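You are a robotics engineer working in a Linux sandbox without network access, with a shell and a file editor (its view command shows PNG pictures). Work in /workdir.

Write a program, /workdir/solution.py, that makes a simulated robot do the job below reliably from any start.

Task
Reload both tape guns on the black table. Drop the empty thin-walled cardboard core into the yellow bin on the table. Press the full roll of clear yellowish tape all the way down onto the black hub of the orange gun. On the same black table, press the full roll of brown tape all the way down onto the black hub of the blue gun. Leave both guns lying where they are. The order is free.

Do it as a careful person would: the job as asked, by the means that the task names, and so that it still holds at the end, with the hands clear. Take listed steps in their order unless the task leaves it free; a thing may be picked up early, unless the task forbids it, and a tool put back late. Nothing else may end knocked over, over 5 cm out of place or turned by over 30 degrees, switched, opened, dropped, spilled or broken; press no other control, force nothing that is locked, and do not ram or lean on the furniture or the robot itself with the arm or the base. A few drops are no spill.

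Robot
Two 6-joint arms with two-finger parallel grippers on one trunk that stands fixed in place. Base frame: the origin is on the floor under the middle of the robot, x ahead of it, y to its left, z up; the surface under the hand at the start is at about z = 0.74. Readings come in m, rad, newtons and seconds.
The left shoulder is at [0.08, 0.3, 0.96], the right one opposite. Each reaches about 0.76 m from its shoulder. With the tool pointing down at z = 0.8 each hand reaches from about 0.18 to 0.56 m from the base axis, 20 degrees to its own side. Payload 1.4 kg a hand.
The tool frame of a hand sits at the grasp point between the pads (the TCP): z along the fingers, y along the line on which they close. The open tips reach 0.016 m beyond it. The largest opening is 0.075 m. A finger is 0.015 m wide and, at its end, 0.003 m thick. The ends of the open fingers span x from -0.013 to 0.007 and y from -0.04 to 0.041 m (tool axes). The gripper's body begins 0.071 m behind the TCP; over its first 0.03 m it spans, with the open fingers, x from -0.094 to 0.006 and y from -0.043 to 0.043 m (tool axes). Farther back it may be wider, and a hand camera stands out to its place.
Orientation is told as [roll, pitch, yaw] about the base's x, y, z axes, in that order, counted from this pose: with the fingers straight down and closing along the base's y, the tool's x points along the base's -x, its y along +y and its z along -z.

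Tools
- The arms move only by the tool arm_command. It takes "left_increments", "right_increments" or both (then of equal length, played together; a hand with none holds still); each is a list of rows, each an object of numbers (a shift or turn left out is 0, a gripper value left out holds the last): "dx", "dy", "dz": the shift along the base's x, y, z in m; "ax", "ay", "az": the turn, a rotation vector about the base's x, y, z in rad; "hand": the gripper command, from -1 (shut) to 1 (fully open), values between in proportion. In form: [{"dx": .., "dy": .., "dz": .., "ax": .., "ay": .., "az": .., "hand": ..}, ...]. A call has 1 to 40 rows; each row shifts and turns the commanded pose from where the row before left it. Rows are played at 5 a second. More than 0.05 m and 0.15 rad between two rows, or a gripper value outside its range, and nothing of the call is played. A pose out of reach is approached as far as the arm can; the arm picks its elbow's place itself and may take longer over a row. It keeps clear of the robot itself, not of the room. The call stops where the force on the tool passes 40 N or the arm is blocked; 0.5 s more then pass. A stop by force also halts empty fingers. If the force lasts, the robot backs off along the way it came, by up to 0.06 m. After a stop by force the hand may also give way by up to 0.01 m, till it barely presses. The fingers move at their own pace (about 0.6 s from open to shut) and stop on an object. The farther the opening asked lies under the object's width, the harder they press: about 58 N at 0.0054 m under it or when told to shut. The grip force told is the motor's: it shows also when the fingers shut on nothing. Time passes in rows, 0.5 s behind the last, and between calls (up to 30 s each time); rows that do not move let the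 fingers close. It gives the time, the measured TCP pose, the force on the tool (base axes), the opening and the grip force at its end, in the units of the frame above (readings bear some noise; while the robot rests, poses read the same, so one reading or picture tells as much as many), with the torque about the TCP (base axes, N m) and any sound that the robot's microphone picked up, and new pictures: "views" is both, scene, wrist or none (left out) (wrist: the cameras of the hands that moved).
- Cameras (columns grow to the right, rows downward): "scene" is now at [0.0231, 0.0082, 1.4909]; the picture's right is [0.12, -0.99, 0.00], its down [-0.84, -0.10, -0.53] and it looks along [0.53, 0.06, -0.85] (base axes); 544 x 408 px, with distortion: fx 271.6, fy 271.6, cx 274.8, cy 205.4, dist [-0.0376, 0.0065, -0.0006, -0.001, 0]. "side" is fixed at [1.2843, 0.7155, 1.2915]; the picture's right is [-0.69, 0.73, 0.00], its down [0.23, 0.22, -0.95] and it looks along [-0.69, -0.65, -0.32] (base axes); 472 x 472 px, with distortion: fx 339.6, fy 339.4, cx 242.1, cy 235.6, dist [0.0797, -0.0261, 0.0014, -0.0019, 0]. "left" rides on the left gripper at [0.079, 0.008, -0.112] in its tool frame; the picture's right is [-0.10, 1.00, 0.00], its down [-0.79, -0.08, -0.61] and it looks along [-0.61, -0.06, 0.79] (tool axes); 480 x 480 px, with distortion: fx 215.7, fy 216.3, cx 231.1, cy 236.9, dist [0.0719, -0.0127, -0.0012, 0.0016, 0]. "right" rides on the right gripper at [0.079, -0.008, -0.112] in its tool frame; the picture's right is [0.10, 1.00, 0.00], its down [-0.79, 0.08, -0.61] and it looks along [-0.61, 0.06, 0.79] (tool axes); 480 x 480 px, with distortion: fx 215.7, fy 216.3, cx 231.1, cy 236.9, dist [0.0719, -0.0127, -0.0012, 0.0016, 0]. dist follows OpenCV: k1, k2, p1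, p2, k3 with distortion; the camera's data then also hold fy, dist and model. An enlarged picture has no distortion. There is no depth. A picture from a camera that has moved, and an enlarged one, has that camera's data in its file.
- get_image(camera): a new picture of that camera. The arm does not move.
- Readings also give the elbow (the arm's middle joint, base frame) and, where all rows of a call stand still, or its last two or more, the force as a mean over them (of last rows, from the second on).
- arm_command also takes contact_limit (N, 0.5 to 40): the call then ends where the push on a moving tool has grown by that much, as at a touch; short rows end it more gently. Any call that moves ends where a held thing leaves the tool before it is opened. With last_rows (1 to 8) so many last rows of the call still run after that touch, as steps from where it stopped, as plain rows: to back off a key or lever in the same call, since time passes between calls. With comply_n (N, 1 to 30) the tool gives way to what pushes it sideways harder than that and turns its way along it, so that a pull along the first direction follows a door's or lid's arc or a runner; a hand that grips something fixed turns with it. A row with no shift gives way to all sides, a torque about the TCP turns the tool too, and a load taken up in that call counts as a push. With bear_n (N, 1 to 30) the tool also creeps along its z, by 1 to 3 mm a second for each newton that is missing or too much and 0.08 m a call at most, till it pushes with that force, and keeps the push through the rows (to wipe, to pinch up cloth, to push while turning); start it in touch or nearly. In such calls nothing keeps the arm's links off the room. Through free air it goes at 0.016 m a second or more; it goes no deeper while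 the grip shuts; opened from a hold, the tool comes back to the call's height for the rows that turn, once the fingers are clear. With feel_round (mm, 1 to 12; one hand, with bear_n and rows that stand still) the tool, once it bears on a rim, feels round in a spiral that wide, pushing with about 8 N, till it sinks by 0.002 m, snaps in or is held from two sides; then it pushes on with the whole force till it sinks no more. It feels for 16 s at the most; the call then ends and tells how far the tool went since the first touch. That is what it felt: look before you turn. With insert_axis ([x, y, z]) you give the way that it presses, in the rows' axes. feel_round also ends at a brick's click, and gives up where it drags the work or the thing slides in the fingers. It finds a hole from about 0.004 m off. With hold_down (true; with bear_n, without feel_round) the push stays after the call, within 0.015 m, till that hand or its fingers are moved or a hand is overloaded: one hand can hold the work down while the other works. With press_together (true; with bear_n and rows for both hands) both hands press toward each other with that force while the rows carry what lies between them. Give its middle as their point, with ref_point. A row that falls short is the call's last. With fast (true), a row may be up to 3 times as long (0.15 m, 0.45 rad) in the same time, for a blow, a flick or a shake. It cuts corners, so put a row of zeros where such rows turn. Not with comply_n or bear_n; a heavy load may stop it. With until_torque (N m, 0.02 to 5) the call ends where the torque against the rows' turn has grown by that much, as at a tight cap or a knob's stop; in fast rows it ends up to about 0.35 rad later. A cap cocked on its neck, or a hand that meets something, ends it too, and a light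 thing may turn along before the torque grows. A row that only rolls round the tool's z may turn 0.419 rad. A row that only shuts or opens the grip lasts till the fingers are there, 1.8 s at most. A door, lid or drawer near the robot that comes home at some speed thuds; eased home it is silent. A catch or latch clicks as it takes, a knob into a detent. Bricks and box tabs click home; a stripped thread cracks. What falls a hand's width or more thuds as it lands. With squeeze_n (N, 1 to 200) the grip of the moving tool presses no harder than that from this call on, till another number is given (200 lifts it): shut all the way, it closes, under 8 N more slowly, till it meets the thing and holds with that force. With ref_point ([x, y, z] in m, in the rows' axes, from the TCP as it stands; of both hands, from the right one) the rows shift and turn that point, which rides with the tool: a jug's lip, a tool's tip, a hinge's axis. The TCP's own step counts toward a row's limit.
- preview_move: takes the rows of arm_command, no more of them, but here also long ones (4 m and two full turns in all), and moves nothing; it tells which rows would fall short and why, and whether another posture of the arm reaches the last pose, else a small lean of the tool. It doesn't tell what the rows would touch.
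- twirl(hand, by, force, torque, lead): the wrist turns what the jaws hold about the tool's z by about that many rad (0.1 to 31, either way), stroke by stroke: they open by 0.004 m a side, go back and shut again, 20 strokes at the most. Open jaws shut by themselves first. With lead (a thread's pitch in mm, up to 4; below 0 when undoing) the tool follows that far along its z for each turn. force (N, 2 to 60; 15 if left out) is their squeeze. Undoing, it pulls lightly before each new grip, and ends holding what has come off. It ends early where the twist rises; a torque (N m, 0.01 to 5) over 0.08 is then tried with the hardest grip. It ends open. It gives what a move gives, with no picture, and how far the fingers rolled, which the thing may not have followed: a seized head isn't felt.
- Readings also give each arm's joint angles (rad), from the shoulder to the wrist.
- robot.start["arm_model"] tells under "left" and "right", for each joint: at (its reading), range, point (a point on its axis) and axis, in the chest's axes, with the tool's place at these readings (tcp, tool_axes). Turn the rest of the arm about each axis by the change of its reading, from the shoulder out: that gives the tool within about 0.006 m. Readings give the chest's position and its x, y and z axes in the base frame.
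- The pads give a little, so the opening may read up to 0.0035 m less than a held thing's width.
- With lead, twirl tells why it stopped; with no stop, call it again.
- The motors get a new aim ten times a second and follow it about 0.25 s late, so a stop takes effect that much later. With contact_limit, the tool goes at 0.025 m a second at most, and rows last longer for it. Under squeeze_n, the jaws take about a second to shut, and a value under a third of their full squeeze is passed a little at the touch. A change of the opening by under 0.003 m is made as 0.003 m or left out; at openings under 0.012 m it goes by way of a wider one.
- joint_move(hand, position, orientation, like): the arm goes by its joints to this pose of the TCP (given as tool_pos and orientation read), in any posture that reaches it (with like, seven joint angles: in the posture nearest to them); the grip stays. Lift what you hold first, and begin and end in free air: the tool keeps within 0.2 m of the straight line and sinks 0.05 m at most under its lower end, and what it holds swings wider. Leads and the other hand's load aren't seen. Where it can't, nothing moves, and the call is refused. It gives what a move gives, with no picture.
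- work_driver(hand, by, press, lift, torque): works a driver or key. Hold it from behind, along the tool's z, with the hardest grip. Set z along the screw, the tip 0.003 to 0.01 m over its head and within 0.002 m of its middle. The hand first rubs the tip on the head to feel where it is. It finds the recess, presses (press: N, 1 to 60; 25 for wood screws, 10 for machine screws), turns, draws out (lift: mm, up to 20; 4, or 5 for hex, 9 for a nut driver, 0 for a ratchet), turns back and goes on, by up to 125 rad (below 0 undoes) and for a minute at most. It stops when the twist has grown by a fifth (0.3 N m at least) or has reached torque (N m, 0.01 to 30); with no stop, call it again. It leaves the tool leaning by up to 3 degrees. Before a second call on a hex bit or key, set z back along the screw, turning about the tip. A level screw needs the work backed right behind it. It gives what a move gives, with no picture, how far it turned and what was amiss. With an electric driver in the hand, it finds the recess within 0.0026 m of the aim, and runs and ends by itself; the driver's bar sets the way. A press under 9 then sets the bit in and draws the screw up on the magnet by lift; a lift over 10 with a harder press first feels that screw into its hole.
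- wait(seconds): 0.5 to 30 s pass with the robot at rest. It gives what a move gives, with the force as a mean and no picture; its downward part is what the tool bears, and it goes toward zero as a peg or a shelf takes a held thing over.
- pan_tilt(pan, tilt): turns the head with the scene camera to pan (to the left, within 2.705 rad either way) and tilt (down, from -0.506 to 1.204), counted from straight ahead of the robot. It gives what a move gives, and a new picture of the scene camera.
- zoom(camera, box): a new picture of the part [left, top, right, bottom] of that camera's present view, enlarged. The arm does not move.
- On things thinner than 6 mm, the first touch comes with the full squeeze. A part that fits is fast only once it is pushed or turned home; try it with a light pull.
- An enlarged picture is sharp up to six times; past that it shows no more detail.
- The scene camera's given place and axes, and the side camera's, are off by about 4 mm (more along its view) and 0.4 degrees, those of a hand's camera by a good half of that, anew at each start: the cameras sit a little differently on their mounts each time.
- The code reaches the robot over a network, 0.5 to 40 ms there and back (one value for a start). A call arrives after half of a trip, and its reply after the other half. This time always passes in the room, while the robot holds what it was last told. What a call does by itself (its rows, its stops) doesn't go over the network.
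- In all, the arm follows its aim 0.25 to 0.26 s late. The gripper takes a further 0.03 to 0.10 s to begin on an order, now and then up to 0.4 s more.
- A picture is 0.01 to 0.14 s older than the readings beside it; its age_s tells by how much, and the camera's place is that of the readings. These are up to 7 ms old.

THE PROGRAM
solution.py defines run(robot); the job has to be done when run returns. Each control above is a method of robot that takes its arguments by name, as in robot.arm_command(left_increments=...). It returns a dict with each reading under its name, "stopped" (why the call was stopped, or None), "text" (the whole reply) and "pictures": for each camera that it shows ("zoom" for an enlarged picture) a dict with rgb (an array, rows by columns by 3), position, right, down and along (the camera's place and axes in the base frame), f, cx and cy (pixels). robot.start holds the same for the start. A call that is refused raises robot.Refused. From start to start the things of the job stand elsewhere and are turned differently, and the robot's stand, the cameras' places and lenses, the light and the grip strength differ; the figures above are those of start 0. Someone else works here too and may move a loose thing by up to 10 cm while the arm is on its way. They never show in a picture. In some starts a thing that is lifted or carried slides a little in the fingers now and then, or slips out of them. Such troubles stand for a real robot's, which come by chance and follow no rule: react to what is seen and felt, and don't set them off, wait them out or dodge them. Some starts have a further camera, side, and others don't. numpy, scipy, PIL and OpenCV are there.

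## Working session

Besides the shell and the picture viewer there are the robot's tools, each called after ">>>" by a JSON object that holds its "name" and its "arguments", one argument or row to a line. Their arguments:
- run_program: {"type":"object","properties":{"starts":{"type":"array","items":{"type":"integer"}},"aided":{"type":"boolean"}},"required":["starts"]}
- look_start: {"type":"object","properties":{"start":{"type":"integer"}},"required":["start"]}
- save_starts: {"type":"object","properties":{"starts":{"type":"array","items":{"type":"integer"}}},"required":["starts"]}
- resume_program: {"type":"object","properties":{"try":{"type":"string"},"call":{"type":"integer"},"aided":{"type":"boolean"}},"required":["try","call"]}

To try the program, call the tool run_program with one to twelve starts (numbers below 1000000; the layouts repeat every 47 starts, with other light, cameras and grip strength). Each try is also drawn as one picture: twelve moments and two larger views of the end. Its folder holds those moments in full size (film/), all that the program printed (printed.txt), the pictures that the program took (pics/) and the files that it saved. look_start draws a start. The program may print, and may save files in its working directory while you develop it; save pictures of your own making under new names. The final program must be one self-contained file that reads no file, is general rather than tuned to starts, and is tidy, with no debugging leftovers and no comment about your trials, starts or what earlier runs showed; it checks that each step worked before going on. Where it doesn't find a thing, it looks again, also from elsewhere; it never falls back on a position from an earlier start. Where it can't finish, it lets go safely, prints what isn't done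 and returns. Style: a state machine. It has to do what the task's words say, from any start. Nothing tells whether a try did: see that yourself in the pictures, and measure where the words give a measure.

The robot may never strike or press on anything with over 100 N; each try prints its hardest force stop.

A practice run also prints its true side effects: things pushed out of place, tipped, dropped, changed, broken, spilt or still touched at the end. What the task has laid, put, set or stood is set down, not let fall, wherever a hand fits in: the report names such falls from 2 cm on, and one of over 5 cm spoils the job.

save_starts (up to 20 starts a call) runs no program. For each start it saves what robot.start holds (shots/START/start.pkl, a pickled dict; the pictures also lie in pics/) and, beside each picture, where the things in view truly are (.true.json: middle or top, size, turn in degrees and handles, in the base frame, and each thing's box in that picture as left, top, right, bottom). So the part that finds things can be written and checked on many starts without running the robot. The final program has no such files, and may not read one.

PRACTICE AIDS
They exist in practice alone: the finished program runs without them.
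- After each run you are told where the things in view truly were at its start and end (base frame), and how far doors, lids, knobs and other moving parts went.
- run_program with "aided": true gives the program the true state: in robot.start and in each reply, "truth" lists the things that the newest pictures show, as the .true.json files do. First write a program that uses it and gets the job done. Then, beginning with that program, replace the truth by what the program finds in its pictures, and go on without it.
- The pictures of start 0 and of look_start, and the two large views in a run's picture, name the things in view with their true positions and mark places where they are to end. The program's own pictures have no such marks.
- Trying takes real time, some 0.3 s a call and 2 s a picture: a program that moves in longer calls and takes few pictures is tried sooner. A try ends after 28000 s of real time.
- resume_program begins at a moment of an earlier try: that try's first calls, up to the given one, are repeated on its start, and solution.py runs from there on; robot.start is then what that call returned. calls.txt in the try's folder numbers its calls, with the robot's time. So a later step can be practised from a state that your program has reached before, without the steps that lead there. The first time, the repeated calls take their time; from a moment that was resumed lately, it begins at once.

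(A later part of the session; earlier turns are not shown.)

>>> {"name": "run_program", "arguments": {
  "starts": [773508,850730,726886,833628,934021,866534,815494,924206,803699]
}}

```text
start 773508: the program ran to its end; ended at 261 s after 206 calls; force stops 0; side effects: none; picture: runs/053_start773508/film.png
truly, at the start (base frame, m): empty tape core middle [0.311, -0.15, 0.776], turned 158.0 degrees; parts bin middle [0.818, -0.218, 0.802], turned 157.0 degrees; clear tape roll middle [0.457, -0.442, 0.776], turned 147.0 degrees; orange tape gun hub top [0.447, -0.078, 0.746], turned -90.0 degrees; brown tape stock roll middle [0.354, 0.321, 0.776], turned 60.0 degrees; blue tape gun hub top [0.51, 0.17, 0.747], turned -90.0 degrees; orange gun wiper middle [0.446, -0.196, 0.782], turned to 0.0 degrees (shut -20.0, open 50.0); first clear tape length middle [0.404, -0.42, 0.776], turned to -0.0 degrees (shut 0.0, open 140.0); second clear tape length middle [0.4, -0.441, 0.776], turned to -0.0 degrees (shut 0.0, open 140.0); blue gun brake knob middle [0.51, 0.17, 0.823], turned to 0.0 degrees (shut 0.0, open 180.0); third clear tape length middle [0.403, -0.462, 0.776], turned to 0.0 degrees (shut 0.0, open 140.0); blue gun hub spring middle [0.528, 0.201, 0.778], slid to -0.0 (shut 0.0, open 0.004); orange gun roller middle [0.511, -0.176, 0.782], turned to -0.0 degrees (shut 0.0, open 360.0); blue gun hub middle [0.51, 0.17, 0.777], turned to -0.1 degrees (shut 0.0, open 360.0); orange gun tape guide middle [0.538, -0.158, 0.786], turned to -0.2 degrees (shut 0.0, open 38.0); orange gun brake knob middle [0.447, -0.078, 0.823], turned to 0.0 degrees (shut 0.0, open 180.0)
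truly, at the end (base frame, m): empty tape core middle [0.833, -0.251, 0.78], turned 119.0 degrees; parts bin middle [0.818, -0.218, 0.802], turned 157.0 degrees; clear tape roll middle [0.447, -0.078, 0.782], turned 151.0 degrees; orange tape gun hub top [0.447, -0.079, 0.746], turned -90.0 degrees; brown tape stock roll middle [0.51, 0.171, 0.782], turned 46.0 degrees; blue tape gun hub top [0.509, 0.17, 0.746], turned -90.0 degrees
truly, parts that move: orange gun wiper turns from -20 (shut) to 50 (open) degrees: 0 at the start, 0 to 0 on the way, 0 at the end; first clear tape length turns from 0 (shut) to 140 (open) degrees: -0 at the start, -0.1 to -0 on the way, -0 at the end; second clear tape length turns from 0 (shut) to 140 (open) degrees: -0 at the start, -0.1 to -0 on the way, -0 at the end; blue gun brake knob turns from 0 (shut) to 180 (open) degrees: 0 at the start, 0 to 0 on the way, 0 at the end; third clear tape length turns from 0 (shut) to 140 (open) degrees: 0 at the start, -0.1 to 0 on the way, 0 at the end; blue gun hub spring slides from 0 (shut) to 4 (open) mm: -0 at the start, -0 to 1.6 on the way, 1.2 at the end; orange gun roller turns from 0 (shut) to 360 (open) degrees: -0 at the start, -0 to -0 on the way, -0 at the end; blue gun hub turns from 0 (shut) to 360 (open) degrees: -0.1 at the start, -0.9 to 1.1 on the way, 1.1 at the end
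Setback in APPROACH: the core tube isn't where it was.
Setback in GRASP: the right arm stopped: stopped in row 5 (right hand): the held thing left the tool; the commanded pose is now the measured one.

start 850730: the program ran to its end; ended at 212 s after 171 calls; force stops 0; side effects: none; picture: runs/053_start850730/film.png
truly, at the start (base frame, m): empty tape core middle [0.31, -0.138, 0.776], turned 68.0 degrees; parts bin middle [0.782, -0.4, 0.802], turned -129.0 degrees; clear tape roll middle [0.461, -0.378, 0.776], turned -130.0 degrees; orange tape gun hub top [0.447, -0.078, 0.746], turned -90.0 degrees; brown tape stock roll middle [0.363, 0.42, 0.776], turned -175.0 degrees; blue tape gun hub top [0.51, 0.17, 0.747], turned -90.0 degrees; clear tape end middle [0.496, -0.332, 0.776], turned to 0.0 degrees (shut 0.0, open 140.0); orange gun wiper middle [0.446, -0.196, 0.782], turned to 0.0 degrees (shut -20.0, open 50.0); blue gun brake knob middle [0.51, 0.17, 0.823], turned to 0.0 degrees (shut 0.0, open 180.0); orange gun roller middle [0.511, -0.176, 0.782], turned to -0.0 degrees (shut 0.0, open 360.0); blue gun hub spring middle [0.528, 0.201, 0.778], slid to -0.0 (shut 0.0, open 0.004); blue gun hub middle [0.51, 0.17, 0.777], turned to -0.1 degrees (shut 0.0, open 360.0); orange gun tape guide middle [0.538, -0.158, 0.786], turned to -0.2 degrees (shut 0.0, open 38.0); orange gun brake knob middle [0.447, -0.078, 0.823], turned to 0.0 degrees (shut 0.0, open 180.0); orange gun hub middle [0.447, -0.079, 0.777], turned to -0.0 degrees (shut 0.0, open 360.0); orange gun hub spring middle [0.465, -0.047, 0.778], slid to -0.0 (shut 0.0, open 0.004)
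truly, at the end (base frame, m): empty tape core middle [0.779, -0.376, 0.78], turned 27.0 degrees; parts bin middle [0.782, -0.4, 0.802], turned -129.0 degrees; clear tape roll middle [0.448, -0.077, 0.782], turned -125.0 degrees; orange tape gun hub top [0.447, -0.078, 0.746], turned -90.0 degrees; brown tape stock roll middle [0.51, 0.17, 0.782], turned 149.0 degrees; blue tape gun hub top [0.51, 0.17, 0.746], turned -90.0 degrees
truly, parts that move: clear tape end turns from 0 (shut) to 140 (open) degrees: 0 at the start, 0 to 0 on the way, 0 at the end; orange gun wiper turns from -20 (shut) to 50 (open) degrees: 0 at the start, 0 to 0 on the way, 0 at the end; blue gun brake knob turns from 0 (shut) to 180 (open) degrees: 0 at the start, 0 to 0 on the way, 0 at the end; orange gun roller turns from 0 (shut) to 360 (open) degrees: -0 at the start, -0 to -0 on the way, -0 at the end; blue gun hub spring slides from 0 (shut) to 4 (open) mm: -0 at the start, -0 to 2.5 on the way, 2.1 at the end; blue gun hub turns from 0 (shut) to 360 (open) degrees: -0.1 at the start, -0.1 to 3.2 on the way, 3.1 at the end; orange gun tape guide turns from 0 (shut) to 38 (open) degrees: -0.2 at the start, -0.2 to -0.2 on the way, -0.2 at the end; orange gun brake knob turns from 0 (shut) to 180 (open) degrees: 0 at the start, 0 to 0 on the way, 0 at the end

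start 726886: the program ran to its end; ended at 209 s after 174 calls; force stops 0; side effects: none; picture: runs/053_start726886/film.png
truly, at the start (base frame, m): empty tape core middle [0.364, -0.061, 0.776], turned 24.0 degrees; parts bin middle [0.801, -0.361, 0.802], turned 19.0 degrees; clear tape roll middle [0.459, -0.295, 0.776], turned 159.0 degrees; orange tape gun hub top [0.497, -0.028, 0.746], turned -90.0 degrees; brown tape stock roll middle [0.368, 0.429, 0.776], turned -51.0 degrees; blue tape gun hub top [0.56, 0.22, 0.747], turned -90.0 degrees; second clear tape length middle [0.403, -0.306, 0.776], turned to -0.0 degrees (shut 0.0, open 140.0); first clear tape length middle [0.403, -0.284, 0.776], turned to -0.0 degrees (shut 0.0, open 140.0); third clear tape length middle [0.41, -0.326, 0.776], turned to 0.0 degrees (shut 0.0, open 140.0); fourth clear tape length middle [0.425, -0.341, 0.776], turned to 0.0 degrees (shut 0.0, open 140.0); blue gun brake knob middle [0.56, 0.22, 0.823], turned to 0.0 degrees (shut 0.0, open 180.0); orange gun wiper middle [0.496, -0.146, 0.782], turned to 0.0 degrees (shut -20.0, open 50.0); blue gun hub middle [0.56, 0.22, 0.777], turned to -0.1 degrees (shut 0.0, open 360.0); blue gun hub spring middle [0.578, 0.251, 0.778], slid to -0.0 (shut 0.0, open 0.004); orange gun roller middle [0.561, -0.126, 0.782], turned to -0.0 degrees (shut 0.0, open 360.0); blue gun wiper middle [0.559, 0.102, 0.782], turned to -0.0 degrees (shut -20.0, open 50.0)
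truly, at the end (base frame, m): empty tape core middle [0.815, -0.329, 0.78], turned 8.0 degrees; parts bin middle [0.801, -0.361, 0.802], turned 19.0 degrees; clear tape roll middle [0.498, -0.027, 0.782], turned 159.0 degrees; orange tape gun hub top [0.498, -0.027, 0.746], turned -90.0 degrees; brown tape stock roll middle [0.558, 0.221, 0.782], turned -75.0 degrees; blue tape gun hub top [0.558, 0.22, 0.746], turned -90.0 degrees
truly, parts that move: second clear tape length turns from 0 (shut) to 140 (open) degrees: -0 at the start, -0.1 to -0 on the way, -0 at the end; first clear tape length turns from 0 (shut) to 140 (open) degrees: -0 at the start, -0.1 to -0 on the way, -0 at the end; third clear tape length turns from 0 (shut) to 140 (open) degrees: 0 at the start, -0.1 to 0 on the way, 0 at the end; fourth clear tape length turns from 0 (shut) to 140 (open) degrees: 0 at the start, 0 to 0 on the way, 0 at the end; blue gun brake knob turns from 0 (shut) to 180 (open) degrees: 0 at the start, 0 to 0 on the way, 0 at the end; orange gun wiper turns from -20 (shut) to 50 (open) degrees: 0 at the start, 0 to 0 on the way, 0 at the end; blue gun hub turns from 0 (shut) to 360 (open) degrees: -0.1 at the start, -0.3 to -0.1 on the way, -0.2 at the end; blue gun hub spring slides from 0 (shut) to 4 (open) mm: -0 at the start, -0 to 1.5 on the way, 1.2 at the end

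start 833628: the program ran to its end; ended at 206 s after 171 calls; force stops 0; side effects: none; picture: runs/053_start833628/film.png
truly, at the start (base frame, m): empty tape core middle [0.303, -0.161, 0.776], turned 23.0 degrees; parts bin middle [0.747, -0.427, 0.802], turned 74.0 degrees; clear tape roll middle [0.489, -0.433, 0.776], turned 52.0 degrees; orange tape gun hub top [0.497, -0.128, 0.746], turned -90.0 degrees; brown tape stock roll middle [0.333, 0.25, 0.776], turned -51.0 degrees; blue tape gun hub top [0.56, 0.12, 0.747], turned -90.0 degrees; fourth clear tape length middle [0.455, -0.387, 0.776], turned to 0.0 degrees (shut 0.0, open 140.0); orange gun wiper middle [0.496, -0.246, 0.782], turned to 0.0 degrees (shut -20.0, open 50.0); third clear tape length middle [0.474, -0.378, 0.776], turned to 0.0 degrees (shut 0.0, open 140.0); fifth clear tape length middle [0.44, -0.403, 0.776], turned to -0.0 degrees (shut 0.0, open 140.0); sixth clear tape length middle [0.432, -0.423, 0.776], turned to 0.0 degrees (shut 0.0, open 140.0); seventh clear tape length middle [0.433, -0.444, 0.776], turned to 0.0 degrees (shut 0.0, open 140.0); eighth clear tape length middle [0.441, -0.464, 0.776], turned to 0.0 degrees (shut 0.0, open 140.0); orange gun roller middle [0.561, -0.226, 0.782], turned to -0.0 degrees (shut 0.0, open 360.0); orange gun brake knob middle [0.497, -0.128, 0.823], turned to 0.0 degrees (shut 0.0, open 180.0); orange gun hub middle [0.497, -0.129, 0.777], turned to -0.0 degrees (shut 0.0, open 360.0)
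truly, at the end (base frame, m): empty tape core middle [0.746, -0.43, 0.78], turned -33.0 degrees; parts bin middle [0.747, -0.427, 0.802], turned 74.0 degrees; clear tape roll middle [0.497, -0.128, 0.782], turned 63.0 degrees; orange tape gun hub top [0.497, -0.128, 0.746], turned -90.0 degrees; brown tape stock roll middle [0.559, 0.12, 0.782], turned -16.0 degrees
truly, parts that move: fourth clear tape length turns from 0 (shut) to 140 (open) degrees: 0 at the start, 0 to 0 on the way, 0 at the end; orange gun wiper turns from -20 (shut) to 50 (open) degrees: 0 at the start, 0 to 0 on the way, 0 at the end; third clear tape length turns from 0 (shut) to 140 (open) degrees: 0 at the start, 0 to 0 on the way, 0 at the end; fifth clear tape length turns from 0 (shut) to 140 (open) degrees: -0 at the start, -0 to -0 on the way, 0 at the end; sixth clear tape length turns from 0 (shut) to 140 (open) degrees: 0 at the start, 0 to 0 on the way, 0 at the end; seventh clear tape length turns from 0 (shut) to 140 (open) degrees: 0 at the start, 0 to 0 on the way, 0 at the end; eighth clear tape length turns from 0 (shut) to 140 (open) degrees: 0 at the start, 0 to 0 on the way, 0 at the end; orange gun roller turns from 0 (shut) to 360 (open) degrees: -0 at the start, -0 to -0 on the way, -0 at the end

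start 934021: the program ran to its end; ended at 242 s after 189 calls; force stops 0; side effects: none; picture: runs/053_start934021/film.png
truly, at the start (base frame, m): empty tape core middle [0.243, -0.171, 0.776], turned 135.0 degrees; parts bin middle [0.795, -0.307, 0.802], turned 58.0 degrees; clear tape roll middle [0.473, -0.281, 0.776], turned -63.0 degrees; orange tape gun hub top [0.447, 0.022, 0.746], turned -90.0 degrees; brown tape stock roll middle [0.51, 0.455, 0.776], turned -83.0 degrees; blue tape gun hub top [0.51, 0.27, 0.747], turned -90.0 degrees; blue gun brake knob middle [0.51, 0.27, 0.823], turned to 0.0 degrees (shut 0.0, open 180.0); first clear tape length middle [0.508, -0.327, 0.776], turned to -0.0 degrees (shut 0.0, open 140.0); blue gun hub middle [0.51, 0.27, 0.777], turned to -0.1 degrees (shut 0.0, open 360.0); second clear tape length middle [0.522, -0.311, 0.776], turned to -0.0 degrees (shut 0.0, open 140.0); blue gun hub spring middle [0.528, 0.301, 0.778], slid to -0.0 (shut 0.0, open 0.004); third clear tape length middle [0.53, -0.291, 0.776], turned to 0.0 degrees (shut 0.0, open 140.0); blue gun wiper middle [0.509, 0.152, 0.782], turned to -0.0 degrees (shut -20.0, open 50.0); orange gun wiper middle [0.446, -0.096, 0.782], turned to 0.0 degrees (shut -20.0, open 50.0); blue gun roller middle [0.574, 0.172, 0.782], turned to 1.9 degrees (shut 0.0, open 360.0); blue gun tape guide middle [0.601, 0.19, 0.786], turned to -0.2 degrees (shut 0.0, open 38.0)
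truly, at the end (base frame, m): empty tape core middle [0.801, -0.296, 0.78], turned 57.0 degrees; parts bin middle [0.795, -0.307, 0.802], turned 59.0 degrees; clear tape roll middle [0.446, 0.021, 0.782], turned -74.0 degrees; brown tape stock roll middle [0.51, 0.27, 0.782], turned -108.0 degrees; blue tape gun hub top [0.509, 0.269, 0.746], turned -90.0 degrees
truly, parts that move: blue gun brake knob turns from 0 (shut) to 180 (open) degrees: 0 at the start, 0 to 0 on the way, 0 at the end; first clear tape length turns from 0 (shut) to 140 (open) degrees: -0 at the start, -0 to -0 on the way, 0 at the end; blue gun hub turns from 0 (shut) to 360 (open) degrees: -0.1 at the start, -3.5 to -0.1 on the way, -3.5 at the end; second clear tape length turns from 0 (shut) to 140 (open) degrees: -0 at the start, -0 to -0 on the way, 0 at the end; blue gun hub spring slides from 0 (shut) to 4 (open) mm: -0 at the start, -0 to -0 on the way, -0 at the end; third clear tape length turns from 0 (shut) to 140 (open) degrees: 0 at the start, 0 to 0 on the way, 0 at the end; blue gun wiper turns from -20 (shut) to 50 (open) degrees: -0 at the start, -0 to -0 on the way, 0 at the end; orange gun wiper turns from -20 (shut) to 50 (open) degrees: 0 at the start, 0 to 0 on the way, 0 at the end
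Setback in APPROACH: the core tube isn't where it was.

start 866534: the program ran to its end; ended at 214 s after 177 calls; force stops 0; side effects: none; picture: runs/053_start866534/film.png
truly, at the start (base frame, m): empty tape core middle [0.301, -0.068, 0.776], turned 95.0 degrees; parts bin middle [0.757, -0.369, 0.802], turned 18.0 degrees; clear tape roll middle [0.514, -0.348, 0.776], turned 155.0 degrees; orange tape gun hub top [0.497, -0.028, 0.746], turned -90.0 degrees; brown tape stock roll middle [0.453, 0.38, 0.776], turned -46.0 degrees; blue tape gun hub top [0.56, 0.22, 0.747], turned -90.0 degrees; first clear tape length middle [0.458, -0.333, 0.776], turned to -0.0 degrees (shut 0.0, open 140.0); second clear tape length middle [0.457, -0.355, 0.776], turned to -0.0 degrees (shut 0.0, open 140.0); blue gun brake knob middle [0.56, 0.22, 0.823], turned to 0.0 degrees (shut 0.0, open 180.0); orange gun wiper middle [0.496, -0.146, 0.782], turned to 0.0 degrees (shut -20.0, open 50.0); blue gun hub middle [0.56, 0.22, 0.777], turned to -0.1 degrees (shut 0.0, open 360.0); blue gun hub spring middle [0.578, 0.251, 0.778], slid to -0.0 (shut 0.0, open 0.004); orange gun roller middle [0.561, -0.126, 0.782], turned to -0.0 degrees (shut 0.0, open 360.0); blue gun wiper middle [0.559, 0.102, 0.782], turned to -0.0 degrees (shut -20.0, open 50.0); orange gun tape guide middle [0.588, -0.108, 0.786], turned to -0.2 degrees (shut 0.0, open 38.0); orange gun brake knob middle [0.497, -0.028, 0.823], turned to 0.0 degrees (shut 0.0, open 180.0)
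truly, at the end (base frame, m): empty tape core middle [0.775, -0.341, 0.78], turned 49.0 degrees; parts bin middle [0.757, -0.369, 0.802], turned 18.0 degrees; clear tape roll middle [0.497, -0.028, 0.782], turned 156.0 degrees; orange tape gun hub top [0.496, -0.028, 0.746], turned -90.0 degrees; brown tape stock roll middle [0.56, 0.22, 0.782], turned -73.0 degrees; blue tape gun hub top [0.559, 0.219, 0.746], turned -90.0 degrees
truly, parts that move: first clear tape length turns from 0 (shut) to 140 (open) degrees: -0 at the start, -0.1 to -0 on the way, -0 at the end; second clear tape length turns from 0 (shut) to 140 (open) degrees: -0 at the start, -0.1 to -0 on the way, 0 at the end; blue gun brake knob turns from 0 (shut) to 180 (open) degrees: 0 at the start, 0 to 0 on the way, 0 at the end; orange gun wiper turns from -20 (shut) to 50 (open) degrees: 0 at the start, 0 to 0 on the way, 0 at the end; blue gun hub turns from 0 (shut) to 360 (open) degrees: -0.1 at the start, -0.1 to 3.7 on the way, 1.6 at the end; blue gun hub spring slides from 0 (shut) to 4 (open) mm: -0 at the start, -0 to 1.4 on the way, 1.2 at the end; orange gun roller turns from 0 (shut) to 360 (open) degrees: -0 at the start, -0 to -0 on the way, -0 at the end; blue gun wiper turns from -20 (shut) to 50 (open) degrees: -0 at the start, -0 to -0 on the way, 0 at the end

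start 815494: the program ran to its end; ended at 221 s after 175 calls; force stops 0; side effects: none; picture: runs/053_start815494/film.png
truly, at the start (base frame, m): empty tape core middle [0.25, -0.23, 0.776], turned -154.0 degrees; parts bin middle [0.647, -0.442, 0.802], turned 104.0 degrees; clear tape roll middle [0.381, -0.407, 0.776], turned 136.0 degrees; orange tape gun hub top [0.497, -0.128, 0.746], turned -90.0 degrees; brown tape stock roll middle [0.503, 0.44, 0.776], turned -170.0 degrees; blue tape gun hub top [0.56, 0.12, 0.747], turned -90.0 degrees; first clear tape length middle [0.333, -0.375, 0.776], turned to -0.0 degrees (shut 0.0, open 140.0); orange gun wiper middle [0.496, -0.246, 0.782], turned to 0.0 degrees (shut -20.0, open 50.0); second clear tape length middle [0.325, -0.395, 0.776], turned to -0.0 degrees (shut 0.0, open 140.0); clear tape end middle [0.424, -0.445, 0.776], turned to 0.0 degrees (shut 0.0, open 140.0); eighth clear tape length middle [0.407, -0.458, 0.776], turned to 0.0 degrees (shut 0.0, open 140.0); fifth clear tape length middle [0.346, -0.453, 0.776], turned to -0.0 degrees (shut 0.0, open 140.0); seventh clear tape length middle [0.387, -0.464, 0.776], turned to 0.0 degrees (shut 0.0, open 140.0); sixth clear tape length middle [0.365, -0.462, 0.776], turned to 0.0 degrees (shut 0.0, open 140.0); orange gun roller middle [0.561, -0.226, 0.782], turned to -0.0 degrees (shut 0.0, open 360.0); orange gun brake knob middle [0.497, -0.128, 0.823], turned to 0.0 degrees (shut 0.0, open 180.0)
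truly, at the end (base frame, m): empty tape core middle [0.623, -0.448, 0.78], turned 104.0 degrees; parts bin middle [0.647, -0.442, 0.802], turned 104.0 degrees; clear tape roll middle [0.496, -0.128, 0.782], turned 150.0 degrees; orange tape gun hub top [0.496, -0.129, 0.746], turned -89.0 degrees; brown tape stock roll middle [0.56, 0.12, 0.782], turned 160.0 degrees; blue tape gun hub top [0.56, 0.12, 0.746], turned -90.0 degrees
truly, parts that move: first clear tape length turns from 0 (shut) to 140 (open) degrees: -0 at the start, -0.1 to -0 on the way, -0 at the end; orange gun wiper turns from -20 (shut) to 50 (open) degrees: 0 at the start, 0 to 0 on the way, 0 at the end; second clear tape length turns from 0 (shut) to 140 (open) degrees: -0 at the start, -0.1 to -0 on the way, -0 at the end; clear tape end turns from 0 (shut) to 140 (open) degrees: 0 at the start, 0 to 0 on the way, 0 at the end; eighth clear tape length turns from 0 (shut) to 140 (open) degrees: 0 at the start, 0 to 0 on the way, 0 at the end; fifth clear tape length turns from 0 (shut) to 140 (open) degrees: -0 at the start, -0 to -0 on the way, 0 at the end; seventh clear tape length turns from 0 (shut) to 140 (open) degrees: 0 at the start, 0 to 0 on the way, 0 at the end; sixth clear tape length turns from 0 (shut) to 140 (open) degrees: 0 at the start, 0 to 0 on the way, 0 at the end

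start 924206: the program ran to its end; ended at 294 s after 243 calls; force stops 0; side effects: none; picture: runs/053_start924206/film.png
truly, at the start (base frame, m): empty tape core middle [0.239, -0.256, 0.776], turned 161.0 degrees; parts bin middle [0.749, -0.446, 0.802], turned 123.0 degrees; clear tape roll middle [0.507, -0.458, 0.776], turned -153.0 degrees; orange tape gun hub top [0.497, -0.128, 0.746], turned -90.0 degrees; brown tape stock roll middle [0.556, 0.277, 0.776], turned 3.0 degrees; blue tape gun hub top [0.56, 0.12, 0.747], turned -90.0 degrees; orange gun wiper middle [0.496, -0.246, 0.782], turned to 0.0 degrees (shut -20.0, open 50.0); orange gun roller middle [0.561, -0.226, 0.782], turned to -0.0 degrees (shut 0.0, open 360.0); orange gun brake knob middle [0.497, -0.128, 0.823], turned to 0.0 degrees (shut 0.0, open 180.0); orange gun hub middle [0.497, -0.129, 0.777], turned to -0.0 degrees (shut 0.0, open 360.0); clear tape end middle [0.557, -0.429, 0.776], turned to 0.0 degrees (shut 0.0, open 140.0); orange gun tape guide middle [0.588, -0.208, 0.786], turned to -0.2 degrees (shut 0.0, open 38.0); blue gun brake knob middle [0.56, 0.12, 0.823], turned to 0.0 degrees (shut 0.0, open 180.0); orange gun hub spring middle [0.515, -0.097, 0.778], slid to -0.0 (shut 0.0, open 0.004); blue gun hub spring middle [0.578, 0.151, 0.778], slid to -0.0 (shut 0.0, open 0.004); blue gun hub middle [0.56, 0.12, 0.777], turned to -0.1 degrees (shut 0.0, open 360.0)
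truly, at the end (base frame, m): empty tape core middle [0.756, -0.462, 0.78], turned 77.0 degrees; parts bin middle [0.749, -0.446, 0.802], turned 123.0 degrees; clear tape roll middle [0.497, -0.128, 0.782], turned -171.0 degrees; orange tape gun hub top [0.496, -0.128, 0.746], turned -90.0 degrees; brown tape stock roll middle [0.56, 0.119, 0.782], turned -13.0 degrees; blue tape gun hub top [0.559, 0.118, 0.746], turned -89.0 degrees
truly, parts that move: orange gun wiper turns from -20 (shut) to 50 (open) degrees: 0 at the start, 0 to 0 on the way, 0 at the end; orange gun roller turns from 0 (shut) to 360 (open) degrees: -0 at the start, -0 to -0 on the way, -0 at the end; orange gun brake knob turns from 0 (shut) to 180 (open) degrees: 0 at the start, 0 to 0 on the way, 0 at the end; orange gun hub turns from 0 (shut) to 360 (open) degrees: -0 at the start, -21.8 to 0.3 on the way, -21.3 at the end; clear tape end turns from 0 (shut) to 140 (open) degrees: 0 at the start, 0 to 0 on the way, 0 at the end; orange gun tape guide turns from 0 (shut) to 38 (open) degrees: -0.2 at the start, -0.2 to -0.2 on the way, -0.2 at the end; blue gun brake knob turns from 0 (shut) to 180 (open) degrees: 0 at the start, 0 to 0 on the way, 0 at the end; orange gun hub spring slides from 0 (shut) to 4 (open) mm: -0 at the start, -0 to 1.8 on the way, 1.6 at the end
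Setback in GRASP: the right arm stopped: stopped in row 5 (right hand): the held thing left the tool; the commanded pose is now the measured one.
Setback in ALIGN: the right arm stopped: stopped in row 6 (right hand): the held thing left the tool; the commanded pose is now the measured one.
Setback in APPROACH: the brown tube isn't where it was.

start 803699: the program ran to its end; ended at 245 s after 193 calls; force stops 0; side effects: none; picture: runs/053_start803699/film.png
truly, at the start (base frame, m): empty tape core middle [0.289, -0.287, 0.776], turned 66.0 degrees; parts bin middle [0.727, -0.449, 0.802], turned 94.0 degrees; clear tape roll middle [0.493, -0.526, 0.776], turned -60.0 degrees; orange tape gun hub top [0.497, -0.178, 0.746], turned -90.0 degrees; brown tape stock roll middle [0.438, 0.311, 0.776], turned 138.0 degrees; blue tape gun hub top [0.56, 0.07, 0.747], turned -90.0 degrees; orange gun wiper middle [0.496, -0.296, 0.782], turned to 0.0 degrees (shut -20.0, open 50.0); orange gun brake knob middle [0.497, -0.178, 0.823], turned to 0.0 degrees (shut 0.0, open 180.0); orange gun hub middle [0.497, -0.179, 0.777], turned to -0.0 degrees (shut 0.0, open 360.0); orange gun roller middle [0.561, -0.276, 0.782], turned to -0.0 degrees (shut 0.0, open 360.0); orange gun hub spring middle [0.515, -0.147, 0.778], slid to -0.0 (shut 0.0, open 0.004); orange gun tape guide middle [0.588, -0.258, 0.786], turned to -0.2 degrees (shut 0.0, open 38.0); clear tape end middle [0.462, -0.478, 0.776], turned to 0.0 degrees (shut 0.0, open 140.0); eighth clear tape length middle [0.482, -0.47, 0.776], turned to 0.0 degrees (shut 0.0, open 140.0); seventh clear tape length middle [0.503, -0.469, 0.776], turned to 0.0 degrees (shut 0.0, open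 140.0); sixth clear tape length middle [0.523, -0.477, 0.776], turned to 0.0 degrees (shut 0.0, open 140.0)
truly, at the end (base frame, m): empty tape core middle [0.729, -0.456, 0.78], turned 5.0 degrees; parts bin middle [0.727, -0.449, 0.802], turned 94.0 degrees; clear tape roll middle [0.497, -0.179, 0.782], turned -49.0 degrees; orange tape gun hub top [0.496, -0.179, 0.746], turned -89.0 degrees; brown tape stock roll middle [0.56, 0.07, 0.782], turned 144.0 degrees; blue tape gun hub top [0.56, 0.069, 0.746], turned -89.0 degrees
truly, parts that move: orange gun wiper turns from -20 (shut) to 50 (open) degrees: 0 at the start, 0 to 0 on the way, 0 at the end; orange gun brake knob turns from 0 (shut) to 180 (open) degrees: 0 at the start, 0 to 0 on the way, 0 at the end; orange gun hub turns from 0 (shut) to 360 (open) degrees: -0 at the start, -4.7 to 0.6 on the way, -4.7 at the end; orange gun roller turns from 0 (shut) to 360 (open) degrees: -0 at the start, -0 to -0 on the way, -0 at the end; orange gun hub spring slides from 0 (shut) to 4 (open) mm: -0 at the start, -0 to 2.6 on the way, 1.6 at the end; orange gun tape guide turns from 0 (shut) to 38 (open) degrees: -0.2 at the start, -0.2 to -0.2 on the way, -0.2 at the end; clear tape end turns from 0 (shut) to 140 (open) degrees: 0 at the start, 0 to 0 on the way, 0 at the end; eighth clear tape length turns from 0 (shut) to 140 (open) degrees: 0 at the start, 0 to 0 on the way, 0 at the end
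Setback in APPROACH: the brown tube isn't where it was.
```

```bash
cd /workdir; cmp solution.py runs/053_start803699/solution.py && cmp solution.py runs/050_start631185/solution.py && echo "solution.py is the tested file"; ls -d runs/05[0-3]_start* | wc -l; for p in "isn't where it was" "left the tool" "very fingertips" "left the tool\|very fingertips" "Not done"; do echo "$p: $(grep -l "$p" runs/05[0-3]_start*/printed.txt | wc -l) tries, $(cat runs/05[0-3]_start*/printed.txt | grep -c "$p") times"; done; grep -n "note(\|truth\|open(\|pickle" solution.py
```

```text
solution.py is the tested file
45
isn't where it was: 16 tries, 16 times
left the tool: 5 tries, 6 times
very fingertips: 2 tries, 3 times
left the tool\|very fingertips: 6 tries, 9 times
Not done: 0 tries, 0 times
```

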